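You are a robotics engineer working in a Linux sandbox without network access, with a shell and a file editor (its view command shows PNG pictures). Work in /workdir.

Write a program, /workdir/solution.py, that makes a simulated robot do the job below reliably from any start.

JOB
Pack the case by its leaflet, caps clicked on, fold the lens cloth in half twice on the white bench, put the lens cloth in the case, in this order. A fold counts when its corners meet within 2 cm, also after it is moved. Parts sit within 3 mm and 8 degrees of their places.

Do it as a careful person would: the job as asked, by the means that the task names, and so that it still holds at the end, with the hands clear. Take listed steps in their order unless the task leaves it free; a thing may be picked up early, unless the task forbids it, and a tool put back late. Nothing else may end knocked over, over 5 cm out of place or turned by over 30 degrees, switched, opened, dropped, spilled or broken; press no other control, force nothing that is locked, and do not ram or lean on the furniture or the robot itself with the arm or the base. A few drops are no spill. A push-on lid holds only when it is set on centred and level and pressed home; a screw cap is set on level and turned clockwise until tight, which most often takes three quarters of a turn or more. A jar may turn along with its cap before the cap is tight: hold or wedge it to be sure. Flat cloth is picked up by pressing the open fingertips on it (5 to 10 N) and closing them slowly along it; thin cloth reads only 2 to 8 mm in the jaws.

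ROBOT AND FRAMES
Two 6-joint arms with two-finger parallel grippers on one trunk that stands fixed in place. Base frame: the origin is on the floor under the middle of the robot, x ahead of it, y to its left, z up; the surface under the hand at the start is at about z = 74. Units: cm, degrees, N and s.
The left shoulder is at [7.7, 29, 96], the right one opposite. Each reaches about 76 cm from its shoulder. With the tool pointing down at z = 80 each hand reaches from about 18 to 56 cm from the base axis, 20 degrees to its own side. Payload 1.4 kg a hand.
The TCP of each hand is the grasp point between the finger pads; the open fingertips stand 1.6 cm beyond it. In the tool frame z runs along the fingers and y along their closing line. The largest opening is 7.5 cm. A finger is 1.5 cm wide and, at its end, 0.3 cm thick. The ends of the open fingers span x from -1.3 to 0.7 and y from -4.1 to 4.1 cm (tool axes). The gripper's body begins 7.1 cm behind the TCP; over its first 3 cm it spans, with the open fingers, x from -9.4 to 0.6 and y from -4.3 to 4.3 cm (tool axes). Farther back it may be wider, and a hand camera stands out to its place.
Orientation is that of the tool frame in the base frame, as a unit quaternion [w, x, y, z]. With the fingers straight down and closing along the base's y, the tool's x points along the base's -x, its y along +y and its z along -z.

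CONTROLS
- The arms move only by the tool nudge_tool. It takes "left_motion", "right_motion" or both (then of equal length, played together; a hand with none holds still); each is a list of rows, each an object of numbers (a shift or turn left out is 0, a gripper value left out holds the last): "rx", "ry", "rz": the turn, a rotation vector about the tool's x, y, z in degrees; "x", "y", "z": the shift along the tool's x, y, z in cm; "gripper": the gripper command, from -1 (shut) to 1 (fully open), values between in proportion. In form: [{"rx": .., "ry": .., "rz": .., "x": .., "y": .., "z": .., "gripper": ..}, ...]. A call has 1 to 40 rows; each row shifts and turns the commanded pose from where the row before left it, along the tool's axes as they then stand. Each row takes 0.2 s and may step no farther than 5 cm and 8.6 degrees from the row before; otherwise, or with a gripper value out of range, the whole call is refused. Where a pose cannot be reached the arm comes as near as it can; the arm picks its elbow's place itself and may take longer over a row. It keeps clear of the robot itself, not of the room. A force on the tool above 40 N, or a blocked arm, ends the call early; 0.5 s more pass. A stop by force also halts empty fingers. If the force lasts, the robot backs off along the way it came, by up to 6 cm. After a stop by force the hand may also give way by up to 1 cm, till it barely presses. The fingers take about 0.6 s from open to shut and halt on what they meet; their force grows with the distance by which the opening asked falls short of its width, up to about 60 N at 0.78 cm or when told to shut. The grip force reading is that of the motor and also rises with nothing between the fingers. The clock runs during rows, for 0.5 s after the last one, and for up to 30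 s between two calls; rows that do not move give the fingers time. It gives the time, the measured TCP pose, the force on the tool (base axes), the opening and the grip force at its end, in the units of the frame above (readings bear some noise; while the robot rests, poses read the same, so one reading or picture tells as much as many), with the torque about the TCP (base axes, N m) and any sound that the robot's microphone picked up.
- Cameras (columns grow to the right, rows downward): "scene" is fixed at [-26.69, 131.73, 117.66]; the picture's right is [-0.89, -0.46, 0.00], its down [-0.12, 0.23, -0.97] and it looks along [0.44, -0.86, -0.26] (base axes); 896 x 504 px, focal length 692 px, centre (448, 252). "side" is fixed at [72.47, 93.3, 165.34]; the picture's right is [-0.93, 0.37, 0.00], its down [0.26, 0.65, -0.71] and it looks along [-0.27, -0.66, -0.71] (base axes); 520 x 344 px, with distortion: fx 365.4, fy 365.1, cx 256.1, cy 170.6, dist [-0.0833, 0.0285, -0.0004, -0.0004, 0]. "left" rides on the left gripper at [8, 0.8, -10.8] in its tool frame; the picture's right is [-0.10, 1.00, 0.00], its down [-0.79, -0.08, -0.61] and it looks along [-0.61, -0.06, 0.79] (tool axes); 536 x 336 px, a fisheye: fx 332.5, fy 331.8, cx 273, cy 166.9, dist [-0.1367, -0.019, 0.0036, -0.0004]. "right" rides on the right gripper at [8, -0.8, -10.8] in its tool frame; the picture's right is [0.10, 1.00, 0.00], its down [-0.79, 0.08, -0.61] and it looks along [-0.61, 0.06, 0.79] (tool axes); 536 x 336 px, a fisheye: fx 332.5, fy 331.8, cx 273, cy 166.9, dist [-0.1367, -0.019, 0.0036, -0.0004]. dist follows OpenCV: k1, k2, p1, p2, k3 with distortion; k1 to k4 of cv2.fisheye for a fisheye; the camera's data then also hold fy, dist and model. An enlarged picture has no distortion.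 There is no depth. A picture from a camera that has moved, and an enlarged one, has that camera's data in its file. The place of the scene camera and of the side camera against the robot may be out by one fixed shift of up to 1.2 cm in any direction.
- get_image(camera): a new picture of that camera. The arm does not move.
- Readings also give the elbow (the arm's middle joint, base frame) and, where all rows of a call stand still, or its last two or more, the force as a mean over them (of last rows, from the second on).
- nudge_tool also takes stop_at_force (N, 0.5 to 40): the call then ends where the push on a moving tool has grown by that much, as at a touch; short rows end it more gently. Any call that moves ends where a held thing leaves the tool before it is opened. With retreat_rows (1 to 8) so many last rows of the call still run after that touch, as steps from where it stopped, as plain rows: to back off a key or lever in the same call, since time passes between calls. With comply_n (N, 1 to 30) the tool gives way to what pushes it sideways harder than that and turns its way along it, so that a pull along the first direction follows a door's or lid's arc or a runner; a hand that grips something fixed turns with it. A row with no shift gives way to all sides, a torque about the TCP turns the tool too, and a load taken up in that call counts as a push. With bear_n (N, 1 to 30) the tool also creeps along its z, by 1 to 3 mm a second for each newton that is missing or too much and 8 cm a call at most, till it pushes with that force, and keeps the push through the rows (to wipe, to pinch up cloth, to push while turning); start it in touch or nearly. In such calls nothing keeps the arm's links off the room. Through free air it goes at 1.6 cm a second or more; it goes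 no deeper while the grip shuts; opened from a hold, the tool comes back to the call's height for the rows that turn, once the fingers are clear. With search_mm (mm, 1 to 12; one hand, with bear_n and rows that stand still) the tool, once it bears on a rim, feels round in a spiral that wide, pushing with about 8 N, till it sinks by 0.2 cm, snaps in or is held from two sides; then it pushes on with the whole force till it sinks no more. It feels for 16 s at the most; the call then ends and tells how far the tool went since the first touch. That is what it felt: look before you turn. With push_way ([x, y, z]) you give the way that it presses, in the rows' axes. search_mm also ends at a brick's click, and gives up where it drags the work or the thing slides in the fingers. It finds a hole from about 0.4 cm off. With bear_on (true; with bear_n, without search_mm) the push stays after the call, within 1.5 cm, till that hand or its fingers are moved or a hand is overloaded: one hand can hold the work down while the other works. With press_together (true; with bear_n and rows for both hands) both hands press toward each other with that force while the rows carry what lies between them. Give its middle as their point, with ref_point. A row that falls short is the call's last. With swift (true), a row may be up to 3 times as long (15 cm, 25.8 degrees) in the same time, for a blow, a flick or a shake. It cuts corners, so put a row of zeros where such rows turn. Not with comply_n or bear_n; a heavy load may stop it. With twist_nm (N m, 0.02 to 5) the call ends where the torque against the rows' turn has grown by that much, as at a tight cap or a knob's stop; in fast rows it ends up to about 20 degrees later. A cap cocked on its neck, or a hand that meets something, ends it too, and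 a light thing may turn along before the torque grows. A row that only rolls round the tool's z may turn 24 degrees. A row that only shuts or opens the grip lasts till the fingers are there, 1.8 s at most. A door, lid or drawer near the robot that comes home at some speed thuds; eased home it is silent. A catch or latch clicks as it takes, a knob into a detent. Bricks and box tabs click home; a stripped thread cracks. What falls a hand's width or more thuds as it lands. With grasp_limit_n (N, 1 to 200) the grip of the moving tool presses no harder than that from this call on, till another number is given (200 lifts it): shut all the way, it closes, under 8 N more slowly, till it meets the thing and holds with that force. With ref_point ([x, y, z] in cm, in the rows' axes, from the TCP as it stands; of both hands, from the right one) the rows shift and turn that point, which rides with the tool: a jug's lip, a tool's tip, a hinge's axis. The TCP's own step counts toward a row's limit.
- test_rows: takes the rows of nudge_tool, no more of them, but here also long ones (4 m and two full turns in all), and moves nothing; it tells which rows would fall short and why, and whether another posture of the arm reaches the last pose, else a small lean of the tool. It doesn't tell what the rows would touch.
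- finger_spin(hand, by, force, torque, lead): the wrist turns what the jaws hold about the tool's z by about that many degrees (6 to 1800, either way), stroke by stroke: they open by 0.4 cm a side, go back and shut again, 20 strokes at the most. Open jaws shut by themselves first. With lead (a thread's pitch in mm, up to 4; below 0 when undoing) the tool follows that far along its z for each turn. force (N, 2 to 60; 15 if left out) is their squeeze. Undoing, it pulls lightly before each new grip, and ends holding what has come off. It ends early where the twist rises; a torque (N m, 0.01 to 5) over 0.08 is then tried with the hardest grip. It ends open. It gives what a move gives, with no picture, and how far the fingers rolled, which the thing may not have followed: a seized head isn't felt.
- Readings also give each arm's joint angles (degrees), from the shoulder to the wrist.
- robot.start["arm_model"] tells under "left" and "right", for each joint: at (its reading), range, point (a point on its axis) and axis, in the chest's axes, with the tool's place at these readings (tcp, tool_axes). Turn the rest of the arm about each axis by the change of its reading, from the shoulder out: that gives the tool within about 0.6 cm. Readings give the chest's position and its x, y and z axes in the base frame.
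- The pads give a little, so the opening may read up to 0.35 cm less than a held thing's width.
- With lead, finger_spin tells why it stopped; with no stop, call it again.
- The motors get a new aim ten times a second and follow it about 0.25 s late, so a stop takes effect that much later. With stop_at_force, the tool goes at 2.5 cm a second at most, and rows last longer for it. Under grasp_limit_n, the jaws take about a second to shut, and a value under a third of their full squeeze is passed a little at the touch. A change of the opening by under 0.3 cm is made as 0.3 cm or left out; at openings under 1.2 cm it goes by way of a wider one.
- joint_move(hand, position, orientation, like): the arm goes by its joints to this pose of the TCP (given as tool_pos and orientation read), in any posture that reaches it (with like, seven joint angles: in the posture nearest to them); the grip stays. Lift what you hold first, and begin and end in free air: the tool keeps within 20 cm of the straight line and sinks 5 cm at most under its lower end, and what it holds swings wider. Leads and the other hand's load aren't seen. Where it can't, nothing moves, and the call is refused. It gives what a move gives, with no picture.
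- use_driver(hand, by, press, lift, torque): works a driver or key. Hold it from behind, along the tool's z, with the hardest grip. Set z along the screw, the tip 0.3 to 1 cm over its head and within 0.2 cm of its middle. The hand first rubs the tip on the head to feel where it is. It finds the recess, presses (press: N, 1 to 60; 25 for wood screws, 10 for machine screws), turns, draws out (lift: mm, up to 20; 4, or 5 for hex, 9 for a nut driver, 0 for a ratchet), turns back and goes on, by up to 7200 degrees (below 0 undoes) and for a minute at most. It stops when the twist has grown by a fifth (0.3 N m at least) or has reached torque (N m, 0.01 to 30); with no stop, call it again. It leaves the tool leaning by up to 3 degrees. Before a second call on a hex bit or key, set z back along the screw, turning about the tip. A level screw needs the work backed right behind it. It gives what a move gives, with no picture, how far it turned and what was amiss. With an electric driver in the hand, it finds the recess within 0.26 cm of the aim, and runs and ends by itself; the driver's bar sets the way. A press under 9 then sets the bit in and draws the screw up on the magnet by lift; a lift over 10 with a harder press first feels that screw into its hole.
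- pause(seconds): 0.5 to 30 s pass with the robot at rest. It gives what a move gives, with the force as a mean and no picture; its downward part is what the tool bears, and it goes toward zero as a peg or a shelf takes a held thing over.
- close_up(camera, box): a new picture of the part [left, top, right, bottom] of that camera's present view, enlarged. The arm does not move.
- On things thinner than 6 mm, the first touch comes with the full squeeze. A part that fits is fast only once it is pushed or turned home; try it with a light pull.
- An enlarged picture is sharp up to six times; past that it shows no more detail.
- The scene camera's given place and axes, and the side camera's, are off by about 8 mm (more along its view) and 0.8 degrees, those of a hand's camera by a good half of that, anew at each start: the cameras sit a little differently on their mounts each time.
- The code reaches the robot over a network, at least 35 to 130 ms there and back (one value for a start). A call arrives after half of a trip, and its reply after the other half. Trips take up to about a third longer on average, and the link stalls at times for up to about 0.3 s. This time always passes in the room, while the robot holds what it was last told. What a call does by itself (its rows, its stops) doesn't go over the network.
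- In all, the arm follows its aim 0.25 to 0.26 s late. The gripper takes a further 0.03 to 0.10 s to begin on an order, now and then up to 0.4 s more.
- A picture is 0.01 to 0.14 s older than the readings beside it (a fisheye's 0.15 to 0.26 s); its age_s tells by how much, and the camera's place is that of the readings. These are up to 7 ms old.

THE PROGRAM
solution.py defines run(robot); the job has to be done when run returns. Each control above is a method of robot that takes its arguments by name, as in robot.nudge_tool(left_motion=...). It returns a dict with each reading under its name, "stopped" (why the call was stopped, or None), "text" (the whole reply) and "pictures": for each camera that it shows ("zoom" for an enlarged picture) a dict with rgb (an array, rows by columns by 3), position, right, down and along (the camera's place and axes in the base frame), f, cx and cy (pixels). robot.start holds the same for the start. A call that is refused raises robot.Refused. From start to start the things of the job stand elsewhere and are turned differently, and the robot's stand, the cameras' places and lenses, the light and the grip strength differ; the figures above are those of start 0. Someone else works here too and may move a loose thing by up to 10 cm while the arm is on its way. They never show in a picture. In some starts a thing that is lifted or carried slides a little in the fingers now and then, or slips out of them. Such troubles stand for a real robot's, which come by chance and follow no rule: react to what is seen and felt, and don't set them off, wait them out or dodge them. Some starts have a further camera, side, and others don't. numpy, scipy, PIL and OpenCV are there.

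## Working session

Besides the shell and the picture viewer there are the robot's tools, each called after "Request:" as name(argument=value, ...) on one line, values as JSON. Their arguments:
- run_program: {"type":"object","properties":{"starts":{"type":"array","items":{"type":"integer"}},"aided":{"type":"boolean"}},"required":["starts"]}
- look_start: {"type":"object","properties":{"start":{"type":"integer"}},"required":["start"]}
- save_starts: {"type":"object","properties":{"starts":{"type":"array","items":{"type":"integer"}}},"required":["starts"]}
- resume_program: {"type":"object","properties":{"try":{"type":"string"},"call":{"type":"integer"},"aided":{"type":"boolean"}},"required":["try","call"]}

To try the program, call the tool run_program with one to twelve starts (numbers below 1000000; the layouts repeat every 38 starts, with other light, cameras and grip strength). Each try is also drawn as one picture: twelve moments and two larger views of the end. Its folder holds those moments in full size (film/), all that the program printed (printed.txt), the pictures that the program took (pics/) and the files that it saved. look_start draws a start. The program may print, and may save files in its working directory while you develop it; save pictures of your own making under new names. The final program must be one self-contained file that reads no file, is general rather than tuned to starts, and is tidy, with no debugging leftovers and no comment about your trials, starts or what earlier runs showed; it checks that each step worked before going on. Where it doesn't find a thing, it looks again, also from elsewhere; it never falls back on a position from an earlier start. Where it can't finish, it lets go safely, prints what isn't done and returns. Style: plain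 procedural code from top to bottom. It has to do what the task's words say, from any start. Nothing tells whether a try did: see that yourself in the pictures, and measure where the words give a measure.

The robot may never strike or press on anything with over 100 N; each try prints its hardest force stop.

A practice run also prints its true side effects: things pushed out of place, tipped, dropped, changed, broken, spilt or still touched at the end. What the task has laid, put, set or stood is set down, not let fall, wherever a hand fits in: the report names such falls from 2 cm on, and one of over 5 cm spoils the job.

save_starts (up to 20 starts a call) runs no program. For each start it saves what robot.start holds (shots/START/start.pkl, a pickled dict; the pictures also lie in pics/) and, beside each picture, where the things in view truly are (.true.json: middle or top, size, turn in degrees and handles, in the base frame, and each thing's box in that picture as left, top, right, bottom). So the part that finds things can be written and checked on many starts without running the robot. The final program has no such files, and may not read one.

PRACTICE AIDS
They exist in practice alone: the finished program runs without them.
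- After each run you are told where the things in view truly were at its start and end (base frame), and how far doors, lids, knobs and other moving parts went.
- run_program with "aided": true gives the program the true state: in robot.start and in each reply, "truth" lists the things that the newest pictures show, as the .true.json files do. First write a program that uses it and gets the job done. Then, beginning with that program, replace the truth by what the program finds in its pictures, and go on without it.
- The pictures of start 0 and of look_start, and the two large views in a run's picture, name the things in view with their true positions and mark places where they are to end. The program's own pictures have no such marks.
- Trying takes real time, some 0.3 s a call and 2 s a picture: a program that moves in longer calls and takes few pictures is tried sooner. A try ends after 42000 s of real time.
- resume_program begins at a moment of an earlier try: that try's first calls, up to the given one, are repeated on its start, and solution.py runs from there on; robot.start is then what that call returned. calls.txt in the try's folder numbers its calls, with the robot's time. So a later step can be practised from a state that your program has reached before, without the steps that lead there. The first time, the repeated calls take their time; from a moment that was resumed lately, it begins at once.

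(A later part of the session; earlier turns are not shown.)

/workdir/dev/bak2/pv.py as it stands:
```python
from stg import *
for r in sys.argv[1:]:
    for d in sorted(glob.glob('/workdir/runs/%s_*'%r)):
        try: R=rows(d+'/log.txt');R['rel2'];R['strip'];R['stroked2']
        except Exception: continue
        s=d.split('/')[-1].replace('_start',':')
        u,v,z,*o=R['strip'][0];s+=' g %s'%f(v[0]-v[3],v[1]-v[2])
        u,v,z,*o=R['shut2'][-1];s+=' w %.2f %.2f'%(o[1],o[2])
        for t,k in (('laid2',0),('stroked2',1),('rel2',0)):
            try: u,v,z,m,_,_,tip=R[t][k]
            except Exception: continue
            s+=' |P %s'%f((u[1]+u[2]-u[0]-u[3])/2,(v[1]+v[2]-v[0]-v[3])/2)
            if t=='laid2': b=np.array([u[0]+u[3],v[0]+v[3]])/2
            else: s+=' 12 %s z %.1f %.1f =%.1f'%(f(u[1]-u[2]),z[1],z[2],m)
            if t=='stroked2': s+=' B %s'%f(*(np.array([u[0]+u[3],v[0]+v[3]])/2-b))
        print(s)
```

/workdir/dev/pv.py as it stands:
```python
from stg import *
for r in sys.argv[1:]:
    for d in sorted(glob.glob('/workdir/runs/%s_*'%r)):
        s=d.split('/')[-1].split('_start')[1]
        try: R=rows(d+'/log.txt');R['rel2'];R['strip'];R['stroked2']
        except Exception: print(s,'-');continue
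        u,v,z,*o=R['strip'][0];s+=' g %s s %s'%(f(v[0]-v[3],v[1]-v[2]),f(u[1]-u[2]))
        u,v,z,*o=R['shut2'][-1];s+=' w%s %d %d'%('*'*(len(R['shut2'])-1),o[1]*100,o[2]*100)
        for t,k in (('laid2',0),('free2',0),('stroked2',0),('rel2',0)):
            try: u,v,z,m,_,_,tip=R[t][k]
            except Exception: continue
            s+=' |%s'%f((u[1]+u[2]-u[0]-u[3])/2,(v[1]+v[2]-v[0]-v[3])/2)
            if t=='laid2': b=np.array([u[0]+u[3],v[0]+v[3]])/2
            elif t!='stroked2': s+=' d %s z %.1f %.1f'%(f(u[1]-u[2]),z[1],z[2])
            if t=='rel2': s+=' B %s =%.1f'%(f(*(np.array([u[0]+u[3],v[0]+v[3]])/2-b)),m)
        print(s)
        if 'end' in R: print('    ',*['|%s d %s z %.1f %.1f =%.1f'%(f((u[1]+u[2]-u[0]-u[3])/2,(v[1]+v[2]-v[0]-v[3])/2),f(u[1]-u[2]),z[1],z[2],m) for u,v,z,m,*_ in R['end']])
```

```bash
cd /workdir/dev; python3 pv.py 109; for s in 3203 3196 3222 3241 3234 3260 3279 3272 3298 3317 3310 3336; do echo $s; grep '^SH' ../runs/109_start$s/log.txt | sed 's/0\././g; s/^SH //; s/| land.*| all//'; done
```

```text
3196 g +1.3 -.1 s +.2 w 43 40 |-3.4 +.1 |-.6 +.4 d +1.7 z 1.5 2.1 |+.1 +.6 |+.0 +.6 d +1.1 z 1.3 1.4 B -.4 +.3 =2.0
3203 g +.2 +.1 s +.6 w 42 42 |-3.0 -.5 |-.5 -.2 d +1.2 z 1.8 1.8 |+.4 -.1 |+.4 -.2 d +1.1 z 1.2 1.4 B -.7 +.1 =1.8
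3222 g +.2 -.4 s +.4 w 36 25 |-3.1 +.0 |-.4 +.0 d +1.5 z 1.7 1.9 |+.7 +.1 |+.5 -.0 d +.9 z 0.9 1.3 B -.6 +.2 =1.3
3234 g +.1 +.0 s +.7 w 18 37 |-2.7 -.6 |+.1 -.1 d +1.3 z 0.8 1.6 |+.6 +.2 |+.6 +.2 d +1.1 z 0.6 1.2 B -.5 +.1 =1.9
3241 g +.6 -.0 s +.4 w 44 26 |-3.0 +.0 |-.8 +.4 d +1.5 z 1.6 1.8 |-.1 +.6 |-.1 +.6 d +1.2 z 1.2 1.4 B -.4 +.0 =1.8
3260 g +.0 -.3 s +.4 w 47 40 |-3.3 -.3 |-.5 +.1 d +1.6 z 1.8 1.9 |+.3 +.3 |+.2 +.4 d +1.0 z 1.2 1.3 B -.6 -.1 =1.5
3272 g +.5 -.1 s +.4 w 39 41 |-3.3 -.6 |-.5 -.4 d +1.2 z 1.8 2.0 |+.5 -.1 |+.3 -.2 d +.9 z 0.9 1.4 B -.3 -.2 =1.4
3279 g +.2 +.3 s +.7 w 21 24 |-2.4 -1.1 |-.3 -.8 d +2.4 z 0.5 1.7 |+.5 -.5 |+.5 -.6 d +1.2 z 0.5 1.3 B -.5 +.1 =1.7
3298 g +.2 -.2 s +.6 w 45 41 |-3.3 -.5 |-.4 -.0 d +1.3 z 1.8 1.9 |+.6 +.4 |+.2 +.4 d +1.2 z 1.2 1.4 B -.8 +.4 =1.6
3310 g +.4 +.0 s +.6 w 22 21 |-3.8 -.5 |-1.3 +.4 d +2.4 z 1.5 1.8 |-.1 +.9 |-.1 +.9 d +1.0 z 1.3 1.7 B -.5 -.1 =2.6
3317 g +.2 +.2 s +.7 w 20 40 |-2.5 -.5 |-.0 -.2 d +2.4 z 0.3 1.8 |+.6 +.0 |+.4 -.1 d +1.5 z 0.3 1.4 B -.7 +.4 =1.9
3336 g -.3 -.4 s +.5 w 40 43 |-3.5 -.1 |-1.1 +.0 d +1.3 z 1.6 2.0 |-.0 +.4 |-.2 +.4 d +.8 z 0.9 1.1 B -.6 +.5 =1.5
3203
rnd 1.8/1.4 ask +1.2 +.0 went +1.1 +.0 3  +1.1 -.1, +1.2 -.2, +1.1 -.1, +1.1 -.1, z +1.3 +1.4 1.9/1.4
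rnd 1.9/1.4 ask +.0 -1.2 went -.1 -1.2 3  +.2 -1.1, +.2 -1.1, +.2 -1.2, +.2 -1.1, z +1.2 +1.4 1.8/1.4
rnd 1.8/1.4 ask +.0 -1.2 went -.0 -1.2 3  +.2 -1.0, +.2 -1.0, +.2 -1.0, +.2 -1.0, z +1.2 +1.4 1.8/1.4
rnd 1.8/1.4 ask +.0 -1.2 went -.1 -1.4 3  +.4 -1.2, +.4 -1.2, +.4 -1.2, +.3 -1.2, z +1.2 +1.4 1.8/1.4
rnd 1.8/1.4 ask -.0 +1.2 went +.1 +1.2 3  +.0 +1.1, +.0 +1.1, +.1 +1.1, +.1 +1.1, z +1.1 +1.3 1.8/1.5
rnd 1.8/1.5 ask +1.2 +.0 went +1.1 +.0 2  +1.0 -.2, +1.0 -.2, +1.0 -.2, +1.0 -.1, z +1.1 +1.3 1.8/1.5
3196
fix 2.0/1.5 ask +.1 -.8 went +.1 -.7 2  +.0 -.1, +.0 -.1, +.0 +.0, +.0 -.2, z +1.3 +1.5 2.0/1.4
fix 2.0/1.4 ask +.1 -.7 went +.2 -.6 2  +.0 +.0, +.0 +.0, +.0 +.0, +.0 +.0, z +1.3 +1.5 2.0/1.4
fix 2.0/1.4 ask +.1 -.7 went +.2 -.7 2  +.0 +.0, +.0 +.0, +.0 +.0, +.0 +.0, z +1.3 +1.5 2.0/1.4
fix 2.0/1.4 ask +.1 -.7 went +.3 -.8 2  +.0 +.0, +.0 +.0, +.0 +.0, +.0 +.0, z +1.3 +1.5 2.0/1.4
fix 2.0/1.4 ask +.1 -.7 went +.3 -.8 2  +.0 +.0, +.0 +.0, +.0 +.0, +.0 +.0, z +1.3 +1.5 2.0/1.4
fix 2.0/1.4 ask +.1 -.7 went +.2 -.7 2  +.0 +.0, +.0 +.0, +.0 +.0, +.0 +.0, z +1.3 +1.5 2.0/1.4
3222
rnd 1.3/1.0 ask +1.2 -.0 went +1.2 -.1 2  +.0 +.0, +.0 +.0, +.0 +.0, +.0 +.0, z +.9 +1.3 1.3/1.0
rnd 1.3/1.0 ask +1.2 -.0 went +1.2 +.0 2  +.0 +.0, +.0 +.0, +.0 +.0, +.0 +.0, z +.9 +1.3 1.3/1.0
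rnd 1.3/1.0 ask -.0 -1.2 went +.1 -1.2 2  +.0 +.0, +.0 +.0, +.0 +.0, +.0 +.0, z +.9 +1.3 1.3/1.0
rnd 1.3/1.0 ask -1.2 -.0 went -1.2 -.1 3  -.4 +.0, -.3 +.1, -.4 +.1, -.8 +.2, z +1.0 +1.3 1.4/1.4
rnd 1.4/1.4 ask -.0 -1.2 went +.1 -1.2 2  +.0 +.0, +.0 +.0, +.0 +.0, +.0 +.0, z +1.0 +1.3 1.4/1.4
rnd 1.4/1.4 ask +1.2 -.0 went +1.2 -.0 2  +.0 +.0, +.0 +.0, +.0 +.0, +.0 +.0, z +1.0 +1.3 1.4/1.4
3241
fix 1.8/1.2 ask +.3 -.6 went +.2 -.6 2  +.1 -.1, +.1 -.1, +.1 -.1, +.2 -.4, z +1.2 +1.4 1.6/1.2
rnd 1.6/1.2 ask -1.2 +.0 went -1.1 -.1 4  -.9 -.0, -.9 -.0, -.9 -.0, -.9 -.0, z +1.2 +1.4 1.6/1.2
rnd 1.6/1.2 ask -1.2 +.0 went -1.2 -.1 3  -1.1 +.2, -1.1 +.2, -1.2 +.2, -1.2 +.2, z +1.2 +1.4 1.6/1.1
rnd 1.6/1.1 ask +.0 -1.2 went -.1 -1.1 3  -.0 -.6, -.1 -.7, -.0 -.6, -.1 -.7, z +1.2 +1.4 1.6/1.2
rnd 1.6/1.2 ask +1.2 +.0 went +1.3 +.1 3  +.5 -.2, +.6 -.1, +.5 -.2, +1.0 -.0, z +1.2 +1.4 1.6/1.1
rnd 1.6/1.1 ask -.0 +1.2 went +.1 +1.3 3  +.1 +1.0, +.1 +1.0, +.1 +1.0, +.0 +1.0, z +1.2 +1.4 1.6/1.1
3234
rnd 1.9/1.8 ask -1.2 +.0 went -1.3 +.1 3  +.0 +.0, -.1 +.0, -.2 +.0, -.9 +.3, z +.6 +1.1 1.9/1.8
rnd 1.9/1.8 ask -.0 -1.2 went +.2 -1.2 2  +.0 +.0, +.0 +.0, +.0 +.0, +.0 +.0, z +.6 +1.1 1.9/1.8
rnd 1.9/1.8 ask -.0 -1.2 went +.1 -1.2 2  +.0 +.0, +.0 +.0, +.0 +.0, +.0 +.0, z +.6 +1.1 1.9/1.8
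rnd 1.9/1.8 ask -1.2 +.0 went -1.1 +.1 2  -.1 +.0, +.0 +.0, -.2 +.0, -.3 +.2, z +.6 +1.1 2.0/1.9
fix 2.0/1.9 ask +.4 -.5 went +.4 -.5 2  +.0 +.0, +.0 +.0, +.0 +.0, +.0 +.0, z +.6 +1.1 2.0/1.9
fix 2.0/1.9 ask +.4 -.5 went +.4 -.4 1  +.0 +.0, +.0 +.0, +.0 +.0, +.0 +.0, z +.6 +1.1 2.0/1.9
3260
rnd 1.5/1.1 ask +1.2 +.0 went +1.2 +.0 2  +.0 +.0, +.0 +.0, +.0 +.0, +.0 +.0, z +1.2 +1.3 1.5/1.1
rnd 1.5/1.1 ask -1.2 +.0 went -1.1 -.1 2  -.1 +.0, -.1 +.0, -.1 +.0, -.6 +.0, z +1.2 +1.3 1.6/1.6
rnd 1.6/1.6 ask -.0 +1.2 went -.0 +1.1 3  -.1 +.4, -.1 +.4, -.1 +.4, -.1 +.7, z +1.2 +1.3 1.7/1.7
fix 1.7/1.7 ask +.3 -.7 went +.4 -.6 2  +.0 +.0, +.0 +.0, +.0 +.0, +.0 +.0, z +1.2 +1.3 1.7/1.7
fix 1.7/1.7 ask +.3 -.7 went +.3 -.7 2  +.0 +.0, +.0 +.0, +.0 +.0, +.0 +.0, z +1.2 +1.3 1.7/1.7
fix 1.7/1.7 ask +.3 -.7 went +.2 -.6 2  +.0 +.0, +.0 +.0, +.0 +.0, +.0 +.0, z +1.2 +1.3 1.7/1.7
3279
fix 1.7/1.6 ask -.2 +.6 went -.1 +.5 4  -.1 +.3, -.1 +.3, -.1 +.3, -.1 +.3, z +.5 +1.3 1.7/1.6
rnd 1.7/1.6 ask -.0 +1.2 went +.1 +1.2 4  +.1 +1.0, +.1 +1.1, +.1 +1.0, +.1 +1.0, z +.5 +1.3 1.7/1.6
rnd 1.7/1.6 ask +1.2 -.0 went +1.1 +.1 4  +1.1 -.1, +1.1 -.2, +1.1 -.2, +1.1 -.2, z +.5 +1.3 1.7/1.6
fix 1.7/1.6 ask -.2 +.6 went -.2 +.6 4  -.2 +.5, -.2 +.4, -.3 +.5, -.3 +.5, z +.5 +1.3 1.6/1.5
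rnd 1.6/1.5 ask -1.2 +.0 went -1.2 -.1 4  -1.1 -.1, -1.1 +.0, -1.0 +.0, -1.0 +.0, z +.5 +1.3 1.6/1.5
rnd 1.6/1.5 ask -.0 -1.2 went -.2 -1.1 3  +.1 -.9, +.2 -.9, +.1 -.9, +.1 -.8, z +.6 +1.3 1.6/1.5
3272
rnd 1.4/1.1 ask -1.2 +.0 went -1.2 +.1 4  -1.0 +.2, -1.1 +.4, -1.0 +.5, -1.1 +.4, z +.9 +1.4 1.4/1.0
rnd 1.4/1.0 ask -.0 -1.2 went -.1 -1.2 3  +.1 -.6, +.1 -.7, -.0 -.7, -.0 -.8, z +.9 +1.4 1.3/1.0
rnd 1.3/1.0 ask -1.2 +.0 went -1.2 +.0 4  -1.2 +.4, -1.1 +.5, -1.1 +.5, -1.1 +.5, z +.9 +1.4 1.3/1.0
rnd 1.3/1.0 ask +1.2 +.0 went +1.1 +.1 3  +.9 +.1, +.9 -.0, +1.0 -.0, +.8 +.1, z +.9 +1.4 1.3/1.2
rnd 1.3/1.2 ask +1.2 +.0 went +1.2 -.0 3  +1.1 -.2, +1.1 -.1, +1.0 -.1, +1.2 -.2, z +.9 +1.4 1.3/1.0
rnd 1.3/1.0 ask -1.2 +.0 went -1.2 +.1 4  -1.1 +.4, -1.1 +.4, -1.0 +.5, -1.0 +.5, z +.9 +1.4 1.4/1.0
3298
rnd 1.6/1.2 ask -1.2 -.0 went -1.1 -.1 4  -1.1 +.2, -1.1 +.2, -1.1 +.2, -1.1 +.2, z +1.2 +1.3 1.6/1.2
rnd 1.6/1.2 ask -.0 -1.2 went -.1 -1.1 3  +.0 -.7, +.0 -.6, +.0 -.6, -.1 -.7, z +1.2 +1.4 1.7/1.3
rnd 1.7/1.3 ask -.0 -1.2 went -.1 -1.1 3  -.1 -.7, -.1 -.8, -.1 -.8, -.0 -.8, z +1.2 +1.4 1.6/1.2
rnd 1.6/1.2 ask +.0 +1.2 went +.1 +1.1 3  +.0 +1.0, +.0 +1.0, -.0 +1.1, -.0 +1.1, z +1.2 +1.4 1.6/1.2
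rnd 1.6/1.2 ask -.0 -1.2 went -.1 -1.1 2  -.1 -.3, -.0 -.2, +.0 -.3, -.1 -.5, z +1.2 +1.4 1.7/1.3
rnd 1.7/1.3 ask +.0 +1.2 went +.1 +1.3 3  +.1 +1.2, +.1 +1.2, +.0 +1.2, +.0 +1.3, z +1.2 +1.4 1.6/1.3
3317
rnd 1.9/1.6 ask -.0 -1.2 went -.2 -1.1 4  -.3 -1.0, -.2 -1.0, -.2 -1.0, -.3 -1.0, z +.3 +1.4 1.9/1.7
rnd 1.9/1.7 ask +1.2 -.0 went +1.1 +.2 4  +1.0 +.0, +1.1 +.1, +.9 +.0, +1.0 +.0, z +.3 +1.4 1.9/1.6
rnd 1.9/1.6 ask -.0 +1.2 went +.1 +1.1 4  +.0 +.8, +.0 +.8, +.0 +.8, +.0 +.8, z +.3 +1.4 1.9/1.6
rnd 1.9/1.6 ask +1.2 -.0 went +1.1 +.1 5  +.8 -.1, +.8 -.2, +.8 -.2, +.8 -.0, z +.3 +1.3 1.8/1.6
rnd 1.8/1.6 ask -.0 -1.2 went -.2 -1.1 4  -.1 -1.0, -.1 -1.0, -.1 -1.0, -.1 -1.0, z +.3 +1.4 1.9/1.6
rnd 1.9/1.6 ask -.0 -1.2 went -.2 -1.2 4  -.0 -.8, +.1 -.9, +.1 -.9, -.0 -.8, z +.3 +1.4 1.9/1.7
3310
fix 2.6/2.4 ask +.2 -.9 went +.1 -1.0 3  +.1 -.7, +.2 -.8, +.2 -.7, +.2 -.7, z +1.3 +1.7 2.7/2.4
fix 2.7/2.4 ask +.1 -.9 went +.1 -.9 3  +.2 -.5, +.2 -.5, +.2 -.6, +.2 -.5, z +1.3 +1.7 2.6/2.3
fix 2.6/2.3 ask +.1 -.9 went +.1 -.9 3  +.2 -.5, +.2 -.5, +.2 -.4, +.2 -.5, z +1.3 +1.7 2.7/2.4
fix 2.7/2.4 ask +.1 -.9 went +.1 -.9 3  +.2 -.6, +.3 -.6, +.3 -.6, +.3 -.5, z +1.3 +1.6 2.7/2.4
fix 2.7/2.4 ask +.1 -1.0 went +.1 -1.0 3  +.2 -.8, +.2 -.7, +.2 -.8, +.1 -.8, z +1.3 +1.7 2.7/2.4
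fix 2.7/2.4 ask +.1 -.9 went +.1 -.9 3  +.2 -.7, +.3 -.7, +.3 -.7, +.3 -.7, z +1.3 +1.7 2.7/2.4
3336
fix 1.5/1.2 ask +.3 -.6 went +.2 -.6 3  +.2 -.4, +.3 -.4, +.3 -.4, +.2 -.5, z +.9 +1.2 1.6/1.2
fix 1.6/1.2 ask +.3 -.5 went +.2 -.6 3  +.3 -.4, +.2 -.4, +.2 -.3, +.3 -.3, z +.9 +1.2 1.6/1.2
fix 1.6/1.2 ask +.3 -.6 went +.2 -.5 3  +.2 -.3, +.3 -.3, +.2 -.4, +.2 -.4, z +.9 +1.2 1.6/1.2
fix 1.6/1.2 ask +.4 -.5 went +.3 -.5 3  +.4 -.3, +.3 -.4, +.4 -.3, +.4 -.3, z +.9 +1.2 1.6/1.2
fix 1.6/1.2 ask +.3 -.6 went +.3 -.6 3  +.3 -.4, +.4 -.4, +.4 -.4, +.4 -.4, z +.9 +1.2 1.6/1.2
fix 1.6/1.2 ask +.3 -.6 went +.2 -.5 3  +.2 -.3, +.2 -.3, +.2 -.3, +.2 -.2, z +.9 +1.2 1.6/1.3
```

```bash
cd /workdir/dev; grep -l KINDS *.py; cat z7.py | cut -c1-260 | head -50; cat nip.py rim.py; python3 rim.py 106
```

```text
x32.py

def run(robot):
    W['adrift']=set();resume(robot,RUN);W['missed']=[]
    try: park_both();pack_case()
    except Exception: log(traceback.format_exc());print('CRASH',traceback.format_exc()[-200:])
    verdict();dump()
RUN='096_start2020'
from stg import *
def Q(x): u,v,z=x[:3];return np.array([u[2]-u[3],u[1]-u[3],u[0]-u[3],v[2]-v[3],v[1]-v[3],v[0]-v[3]])
D={}
for r in sys.argv[1:]:
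    for d in sorted(glob.glob('/workdir/runs/%s_*'%r)):
        try: R=rows(d+'/log.txt');a=R['rel2'][-1];n=R['nipped'];b=R['left']
        except Exception: continue
        if a[3]>4 or len(n)!=len(b): continue
        for i,(x,y) in enumerate(zip(n,b)):
            D.setdefault('nip%d'%min(i,1),[]).append(Q(x)-Q(a));D.setdefault('rim' if i==len(b)-1 else 'lane',[]).append(Q(y)-Q(x));a=y
        D.setdefault('all',[]).append(Q(a)-Q(R['rel2'][-1]))
print('     u2 u1 u0 v2 v1 v0 relative to corner 3')
for k,v in D.items(): print(k,len(v),f(*np.mean(v,0)),'| sd',f(*np.std(v,0)))
from stg import *
def P(x): u,v,z=x[:3];return '%s d %s e %s z %.1f %.1f %.1f %.1f =%.1f'%(f((u[1]+u[2]-u[0]-u[3])/2,(v[1]+v[2]-v[0]-v[3])/2),f(u[1]-u[2],v[1]-v[2]),f(u[0]-u[3],v[0]-v[3]),*z[[3,0,1,2]],x[3])
for r in sys.argv[1:]:
    for d in sorted(glob.glob('/workdir/runs/%s_*'%r)):
        try: R=rows(d+'/log.txt');a=R['rel2'][-1];b=R['left']
        except Exception: continue
        print(d[-4:],P(a),'|%d|'%len(b),P(b[-1]))
2850 -.1 +.1 d +2.4 +.1 e +.7 +.7 z 0.1 0.1 1.4 1.2 =2.4 |2| -.5 -.6 d +2.3 -.5 e +.9 +.4 z 0.6 0.7 1.9 2.0 =2.5
2852 +1.0 -.6 d +2.2 +.4 e -.6 +2.3 z 0.1 0.1 1.4 0.6 =3.2 |2| +.7 -.4 d +1.4 +.0 e -.3 +2.4 z 0.6 0.6 1.9 0.8 =2.6
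2853 -.2 -.7 d +1.8 -.7 e +1.5 +.5 z 0.1 0.1 1.4 0.4 =2.2 |2| -.5 -.8 d +2.1 -.9 e +1.4 +.2 z 0.6 0.6 1.8 0.9 =2.5
2854 -.5 +.2 d +.9 +.4 e +.7 +1.0 z 0.1 0.2 1.0 1.4 =1.8 |2| -1.0 +.2 d +1.5 -.1 e +1.0 +.4 z 0.6 0.7 1.7 1.8 =2.6
2856 +2.6 -2.7 d +.2 -1.7 e +.7 +1.3 z 0.1 0.2 1.7 1.0 =5.0 |2| +2.5 -2.7 d +.9 -1.3 e +.8 +.7 z 0.6 0.7 2.1 1.3 =4.7
2857 +.0 +.2 d +1.0 -.1 e +.8 +.7 z 0.1 0.2 1.2 1.5 =1.6 |2| +.2 +.1 d +1.3 -.2 e +1.1 +.2 z 0.6 0.7 1.6 2.0 =1.7
2859 -.3 +.2 d +1.2 -.5 e +.2 +.6 z 0.1 0.2 0.9 1.3 =1.6 |2| -0.9 +.2 d +1.2 -.6 e +.3 +.7 z 0.6 0.7 1.5 1.7 =2.0
2861 -.5 +.8 d +1.2 -.8 e +.0 +1.6 z 0.1 0.1 1.0 1.2 =2.5 |2| -1.4 -.3 d +1.2 -.9 e +.1 +1.2 z 0.6 0.7 1.7 1.8 =2.3
2869 +.6 -.1 d +.7 -.3 e +.2 +.5 z 0.1 0.2 1.0 1.2 =1.4 |2| +.3 -.5 d +.9 -.5 e +.3 +.3 z 0.6 0.7 1.5 1.7 =1.4
2876 +.4 -.2 d +.6 -.5 e +.2 +.3 z 0.1 0.2 1.0 1.2 =1.2 |2| -.0 -.1 d +.4 -.5 e +.1 +.3 z 0.6 0.7 1.8 1.8 =1.3
```

```bash
cd /workdir/dev; python3 nip.py 096 098 099 105 106; grep -E '^(rel2|nipped|dragged|left|drag|aim bay)' ../runs/106_start2861/log.txt | cut -c1-150; grep -E '^(rel2|nipped|dragged|left|drag|aim bay)' ../runs/106_start2854/log.txt | cut -c1-150; cat feas.py | head -30
```

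```text
     u2 u1 u0 v2 v1 v0 relative to corner 3
nip0 16 -.2 -.1 +.2 +.0 -.1 -.2 | sd +.3 +.2 +.2 +.3 +.2 +.2
lane 16 -.1 -.1 +.0 -.1 -.1 +.0 | sd +.2 +.2 +.1 +.2 +.2 +.1
nip1 16 -.1 -.0 +.0 +.0 -.0 -.0 | sd +.2 +.2 +.1 +.1 +.1 +.1
rim 16 -.1 -.1 +.0 -.1 -.2 -.0 | sd +.4 +.2 +.2 +.4 +.4 +.2
all 16 -.4 -.3 +.2 -.1 -.4 -.2 | sd +.3 +.3 +.3 +.6 +.5 +.3
rel2    u [15.7 15.8 14.6 15.7] v [2.5 2.1 2.9 0.9] z [0.1 1.  1.2 0.1] max 2.5 w 7.21 7.18 [11.7  0.   7.1] 531
drag right [33.73  7.26] 243.43494987487793 [63.43 25.  ] 24 70
nipped  u [1.6 1.6 0.  1.5] v [-0.6 -0.8  0.  -2.1] z [0.1 1.1 1.3 0.1] max 2.8 w 7.5 0.46 [ -9.9 -12.    0.4] 548
dragged u [2.  1.5 0.  1.9] v [-0.3 -0.7  0.  -1.9] z [0.1 1.3 1.4 0.1] max 2.9 w 7.5 0.44 [ -9.9 -12.    1.6] 549
dragged u [2.  1.5 0.  1.9] v [-0.4 -0.7  0.  -1.8] z [0.1 1.2 1.4 0.1] max 2.9 w 7.5 0.43 [ -9.9 -12.    1.5] 550
dragged u [2.  1.4 0.  1.8] v [-0.4 -0.8  0.  -1.8] z [0.1 1.2 1.4 0.1] max 2.9 w 7.5 0.43 [-10.  -12.    1.7] 551
dragged u [2.1 1.4 0.  1.9] v [-0.5 -0.7  0.  -1.9] z [0.1 1.2 1.4 0.1] max 3.0 w 7.5 0.43 [ -9.9 -12.1   1.4] 552
left    u [1.8 1.5 0.  1.7] v [-0.4 -0.7  0.  -1.8] z [0.1 1.1 1.3 0.1] max 2.8 w 7.5 4.57 [ -9.9 -11.9   7.3] 555
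aim bay [-20.39   8.  ] (308.45370864868164, 14.22363567352295, 13.642061233520508)
drag right [ 31.71 -29.97] 263.45370864868164 [-96.55  15.  ] 48 48
nipped  u [2.2 1.4 0.  2.1] v [-0.3 -0.7  0.  -1.7] z [0.1 1.1 1.3 0.1] max 3.0 w 7.5 0.23 [ -9.9 -11.9  -0.2] 568
dragged u [2.1 1.3 0.  2.1] v [ 0.1 -0.7  0.  -1.3] z [0.1 1.3 1.3 0.1] max 2.8 w 7.5 0.23 [ -9.6 -11.4   1.5] 569
dragged u [2.1 1.2 0.  2.1] v [ 0.  -0.7  0.  -1.3] z [0.1 1.3 1.3 0.1] max 2.8 w 7.5 0.23 [ -9.6 -11.5   1.5] 570
dragged u [2.1 1.3 0.  1.9] v [-0.  -0.7  0.  -1.4] z [0.1 1.1 1.3 0.1] max 2.7 w 7.5 0.23 [ -9.7 -11.6   1.6] 571
dragged u [1.9 1.2 0.  1.9] v [-0.1 -0.8  0.  -1.6] z [0.1 1.1 1.3 0.1] max 2.8 w 7.5 0.22 [ -9.5 -11.4   1.7] 572
dragged u [2.  1.3 0.  1.9] v [-0.2 -0.9  0.  -1.7] z [0.1 1.1 1.3 0.1] max 2.8 w 7.5 0.23 [ -9.3 -11.3   1.8] 573
dragged u [1.9 1.2 0.  1.8] v [ 0.3 -0.9  0.  -1.1] z [0.1 1.2 1.3 0.1] max 2.4 w 7.5 0.23 [ -9.3 -10.9   3.6] 574
dragged u [1.3 0.8 0.  1.2] v [ 0.3 -1.   0.  -1.2] z [0.1 0.9 0.6 0.1] max 1.7 w 7.5 0.23 [-10.5 -11.7   3.7] 575
dragged u [1.9 1.1 0.  1.9] v [ 0.6 -0.9  0.  -0.6] z [0.6 1.7 1.9 0.6] max 2.4 w 7.5 0.23 [ -9.9 -11.3   3.7] 576
left    u [2.  1.2 0.  1.9] v [ 0.5 -0.9  0.  -0.7] z [0.7 1.7 1.8 0.6] max 2.3 w 7.5 4.58 [ -9.8 -11.3   7.3] 579
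aim bay [-0.78  0.43] (444.8055725097656, 14.098888397216797, 14.053620338439941)
rel2    u [15.2 14.8 13.9 14.5] v [2.7 2.6 2.2 1.7] z [0.2 1.  1.4 0.1] max 1.8 w 7.25 7.22 [11.4  0.9  6.8] 631
drag right [31.51 12.81] 244.09349250793457 [64.09 25.  ] 25 69
nipped  u [2.2 1.3 0.  1.2] v [ 0.   0.2  0.  -0.4] z [0.2 1.3 1.5 0.1] max 2.6 w 7.25 0.29 [ -9.9 -11.2   0.4] 650
dragged u [2.5 1.6 0.  1.5] v [ 0.   0.2  0.  -0.4] z [0.2 1.3 1.4 0.1] max 2.7 w 7.25 0.29 [ -9.7 -11.1   1.7] 651
dragged u [2.5 1.7 0.  1.6] v [ 0.1  0.2  0.  -0.4] z [0.2 1.3 1.4 0.1] max 2.8 w 7.25 0.29 [ -9.5 -11.    1.8] 652
dragged u [2.5 1.6 0.  1.5] v [ 0.   0.2  0.  -0.4] z [0.2 1.3 1.4 0.1] max 2.8 w 7.25 0.29 [ -9.7 -11.2   1.9] 653
dragged u [2.5 1.6 0.  1.5] v [ 0.   0.2  0.  -0.4] z [0.2 1.3 1.4 0.1] max 2.8 w 7.25 0.29 [ -9.8 -11.2   1.7] 654
left    u [2.5 1.7 0.  1.5] v [ 0.1  0.2  0.  -0.4] z [0.2 1.  1.4 0.1] max 2.8 w 7.25 4.56 [ -9.8 -11.3   7.4] 657
aim bay [-20.43   3.63] (312.3574562072754, 13.436924934387207, 14.21391487121582)
drag right [ 31.74 -29.36] 267.3574562072754 [-92.64  15.  ] 46 46
nipped  u [2.4 1.7 0.  1.4] v [ 0.1  0.2  0.  -0.4] z [0.2 1.  1.4 0.1] max 2.7 w 7.25 0.36 [-10.3 -11.7  -0.3] 673
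dragged u [2.4 1.6 0.  1.4] v [ 0.2  0.2  0.  -0.3] z [0.2 1.  1.4 0.1] max 2.7 w 7.25 0.36 [-10.1 -11.4   1.6] 674
dragged u [2.5 1.7 0.  1.4] v [ 0.2  0.3  0.  -0.3] z [0.2 1.  1.4 0.1] max 2.8 w 7.25 0.36 [-10.1 -11.4   1.7] 675
dragged u [2.4 1.7 0.  1.4] v [ 0.   0.2  0.  -0.4] z [0.2 1.  1.4 0.1] max 2.7 w 7.25 0.36 [ -9.8 -11.2   1.6] 676
dragged u [2.4 1.7 0.  1.4] v [-0.1  0.1  0.  -0.5] z [0.2 1.  1.4 0.1] max 2.7 w 7.25 0.34 [ -9.4 -10.9   1.8] 677
dragged u [2.4 1.7 0.  1.4] v [-0.2 -0.   0.  -0.6] z [0.2 1.  1.4 0.1] max 2.7 w 7.25 0.34 [ -8.7 -10.3   3.3] 678
dragged u [2.4 1.7 0.  1.4] v [-0.2 -0.   0.  -0.5] z [0.2 1.  1.4 0.1] max 2.7 w 7.25 0.34 [ -9.  -10.6   3.7] 679
dragged u [2.1 1.3 0.  1.3] v [-0.1 -0.2  0.  -0.4] z [3.7 4.1 4.1 3.1] max 2.1 w 7.25 0.34 [ -9.3 -10.6   3.8] 680
dragged u [2.2 1.4 0.  1.2] v [ 0.  -0.1  0.  -0.4] z [0.7 1.8 1.8 0.6] max 2.5 w 7.25 0.34 [ -9.7 -11.    3.7] 681
left    u [2.3 1.5 0.  1.3] v [ 0.  -0.1  0.  -0.4] z [0.7 1.7 1.8 0.6] max 2.6 w 7.25 4.58 [ -9.3 -10.7   7.3] 684
aim bay [ 0.65 -0.37] (450.0, 12.999998092651367, 14.749998092651367)
import sys,pickle,glob,time
G={};exec(''.join(open(f'/workdir/dev/p{i}.py').read()+'\n' for i in range(1,10)),G);globals().update(G)
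C={}
def nt(t):
    if t[0]=='cost': C[t[1]]=t[2]
G['note']=nt
try: CAL=pickle.load(open('/tmp/cal.pkl','rb'))
except Exception:
    CAL=[pickle.load(open(d+'/d.pkl','rb'))[1] for d in sorted(glob.glob('/workdir/runs/106_*'))];pickle.dump(CAL,open('/tmp/cal.pkl','wb'))
def setup(cx,cy,k):
    W.update({key:CAL[k%12][key] for key in('offset','drift','mount')});W['scene']={'case':shift(cx,cy,74)};W['front']=cx-28.5
    for n in ORDER: W['scene'][n]=goal_of(n)
L=[(48,-29.5),(48,-19.5),(48,-14.5),(48,-9.5),(53,-24.5),(53,-14.5),(53,-9.5),(58,-29.5),(58,-14.5),(58,-9.5),(63,-29.5),(63,-14.5),(63,-9.5)]
if __name__=='__main__':
  for i,(cx,cy) in enumerate(L):
    if i%2!=int(sys.argv[1]) or len(sys.argv)>2 and cy<-10: continue
    out=[]
    for k in range(2):
        setup(cx,cy,i+5*k);W['floor']=floor_map(1.7)
        try: g,l=plan_strip((np.array([max(cx-13,42),cy+38]),90,28.2,28.2))
        except Trouble: g,l=np.zeros(2),0
        out.append('%5.1f %s %d'%(C['lay down the folded cloth'],g.round(),l))
    print(cx,cy,*out,sep=' | ',flush=True)
```

View /workdir/runs/106_start2861/film.png

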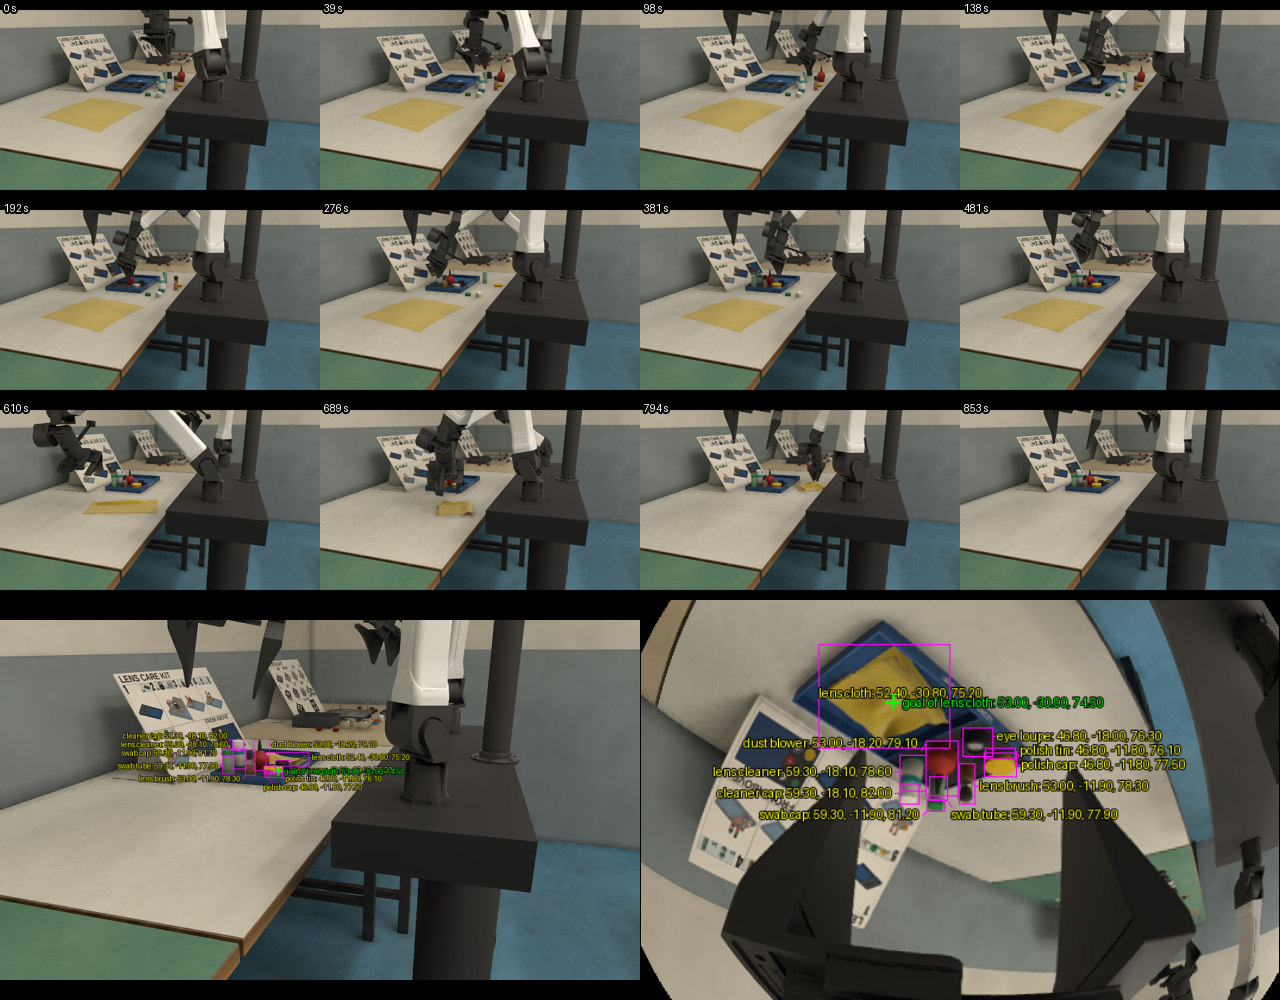

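```bash
cd /workdir/dev; python3 stg.py 109 106 | cut -c1-125; grep -E '^(strip|landed2|shut2|lifted2|way2|aim|   !)' ../runs/109_start3310/log.txt | cut -c1-150 | tail -14
```

```text
109:3196 |st +.3 +1.3 n -.1 |sh +.2 +1.2 z 0.6 0.1 w 0.43 0.40 |wa +.1 +1.3 |rel 03 +.4 +1.2 12 +1.1 -.4 P +.0 +.6 z 1.3 1.4 
109:3203 |st +.6 +.2 n +.1 |sh +.6 +.2 z 0.5 0.0 w 0.42 0.42 |wa +.6 +.3 |rel 03 +1.0 +.4 12 +1.1 -.3 P +.4 -.2 z 1.2 1.4 = 1
109:3222 |st +.1 +.2 n -.4 |sh +.2 +.3 z 0.4 0.0 w 0.36 0.25 |wa +.2 +.3 |rel 03 +.2 +.3 12 +.9 -.5 P +.5 -.0 z 0.9 1.3 = 1.3
109:3234 |st +.7 +.1 n +.0 |sh +.3 +.8 z 1.6 0.1 w 0.18 0.37 |wa +.3 +1.3 |rel 03 +.7 +1.3 12 +1.1 +.1 P +.6 +.2 z 0.6 1.2 = 
109:3241 |st +.6 +.6 n -.0 |sh +.4 +.7 z 0.6 0.1 w 0.44 0.26 |wa +.3 +.9 |rel 03 +.4 +.8 12 +1.2 -.2 P -.1 +.6 z 1.2 1.4 = 1.
109:3260 |st +.3 +.0 n -.3 |sh +.4 +.1 z 0.3 0.0 w 0.47 0.40 |wa +.3 +.1 |rel 03 +.5 +.2 12 +1.0 -.5 P +.2 +.4 z 1.2 1.3 = 1.
109:3272 |st +.5 +.5 n -.1 |sh +.4 +.4 z 0.3 0.1 w 0.39 0.41 |wa +.2 +.6 |rel 03 +.4 +.5 12 +.9 -.5 P +.3 -.2 z 0.9 1.4 = 1.4
109:3279 |st +.7 +.2 n +.3 |sh +.6 +.2 z 3.0 0.2 w 0.21 0.24 |wa +.7 +.3 |rel 03 +1.1 +.3 12 +1.2 +.1 P +.5 -.6 z 0.5 1.3 = 1
109:3298 |st +.4 +.2 n -.2 |sh +.3 +.2 z 0.3 0.0 w 0.45 0.41 |wa +.3 +.4 |rel 03 +.5 +.4 12 +1.2 -.3 P +.2 +.4 z 1.2 1.4 = 1.
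109:3310 |st +.7 +.4 n +.0 |sh -.7 +2.2 z 1.0 0.1 w 0.22 0.21 |wa -.7 +2.1 |rel 03 -.6 +2.3 12 +1.0 +.6 P -.1 +.9 z 1.3 1.7 =
109:3317 |st +.7 +.2 n +.2 |sh +.6 +.2 z 3.1 0.2 w 0.20 0.40 |wa +.4 +.4 |rel 03 +1.1 +.4 12 +1.5 -.4 P +.4 -.1 z 0.3 1.4 = 1
109:3336 |st +.5 -.3 n -.4 |sh +.4 -.2 z 0.5 0.0 w 0.40 0.43 |wa +.4 -.1 |rel 03 +.7 +.2 12 +.8 -.7 P -.2 +.4 z 0.9 1.1 = 1.5
106:2850 |st +.7 -.4 n -.4 |sh +.2 +.4 z 0.9 0.6 w 0.25 0.40 |wa +.2 +.6 |rel 03 +.7 +.7 12 +2.4 +.1 P -.1 +.1 z 1.4 1.2 = 2.
106:2851
106:2852 |st +1.4 -.1 n +1.5 |sh -.9 +2.4 z 0.2 0.1 w 0.18 0.32 |wa -1.0 +2.3 |rel 03 -.6 +2.3 12 +2.2 +.4 P +1.0 -.6 z 1.4 0
106:2853 |st +.6 +.2 n -.0 |sh +.5 +.2 z 1.0 0.2 w 0.20 0.25 |wa +1.0 +.6 |rel 03 +1.5 +.5 12 +1.8 -.7 P -.2 -.7 z 1.4 0.4 = 
106:2854 |st +.5 +.7 n +.4 |sh +.4 +.7 z 0.4 0.1 w 0.26 0.24 |wa +.4 +.9 |rel 03 +.7 +1.0 12 +.9 +.4 P -.5 +.2 z 1.0 1.4 = 1.
106:2856 |st +.8 +.2 n -.1 |sh -.3 +1.7 z 0.6 1.4 w 0.19 0.24 |wa -.3 +1.7 |rel 03 +.7 +1.3 12 +.2 -1.7 P +2.6 -2.7 z 1.7 1.0
106:2857 |st +.6 +.4 n +.2 |sh +.4 +.6 z 0.7 0.0 w 0.25 0.25 |wa +.3 +.6 |rel 03 +.8 +.7 12 +1.0 -.1 P +.0 +.2 z 1.2 1.5 = 1.
106:2859 |st +.1 +.6 n -.3 |sh +.1 +.6 z 0.5 0.0 w 0.43 0.25 |wa +.0 +.6 |rel 03 +.2 +.6 12 +1.2 -.5 P -.3 +.2 z 0.9 1.3 = 1.
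106:2860
106:2861 |st +.6 +.2 n -.2 |sh -.3 +1.2 z 1.0 0.1 w 0.23 0.28 |wa -.4 +1.6 |rel 03 +.0 +1.6 12 +1.2 -.8 P -.5 +.8 z 1.0 1.2 =
106:2869 |st +.4 +.0 n -.1 |sh +.1 +.5 z 0.4 0.1 w 0.25 0.25 |wa +.1 +.4 |rel 03 +.2 +.5 12 +.7 -.3 P +.6 -.1 z 1.0 1.2 = 1.4
106:2876 |st +.4 +.1 n -.5 |sh +.0 +.3 z 0.5 0.0 w 0.27 0.26 |wa +.0 +.3 |rel 03 +.2 +.3 12 +.6 -.5 P +.4 -.2 z 1.0 1.2 = 1.2
aim right [60.82 11.47] [32.27 12.97] -0.050760113086923166
aim left [60.34 38.77] [32.44 40.36] 0.33735704314662224
strip   u [28.8  0.6  0.  28.1] v [ 0.2  0.   0.  -0.2] z [0.2 0.2 0.1 0.1] max 28.8 w 7.49 7.49 [13.   0.4 16.9] 77
aim right [32.55  8.79] [32.89  9.59]
aim left [34.93 22.7 ] [35.05 22.53]
landed2 u [28.8  0.6  0.  28.1] v [ 0.2  0.   0.  -0.2] z [0.2 0.2 0.1 0.1] max 28.8 w 5.87 5.89 [-0.7 -2.4 -0.3] 95
shut2   u [27.   2.5  1.1 27.7] v [ 1.9 -1.1 -1.6 -0.3] z [0.1 1.  0.1 0.1] max 26.7 w 0.22 0.21 [ 1.6 -2.7 -0.2] 101
aim behind 0.0
lifted2 u [27.   3.3  2.2 27.7] v [ 1.9 -1.1 -0.9 -0.3] z [0.1 4.7 3.6 0.1] max 25.8 w 0.22 0.21 [ 2.4 -2.7  3.6] 103
way2    u [13.7 -1.1 -2.2 14.4] v [ 2.8 -1.3 -1.8  0.7] z [ 0.1 11.4 11.5  0.1] max 20.3 w 0.22 0.21 [-1.8 -2.9 10.3] 105
aim far [50.38 22.49] [49.02 23.43] 3.1
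aim far [49.02 23.43] [49.09 23.57] 3.1
aim far [49.09 23.57] [49.2 23.3] 3.1
aim far [49.2 23.3] None 3.1
```

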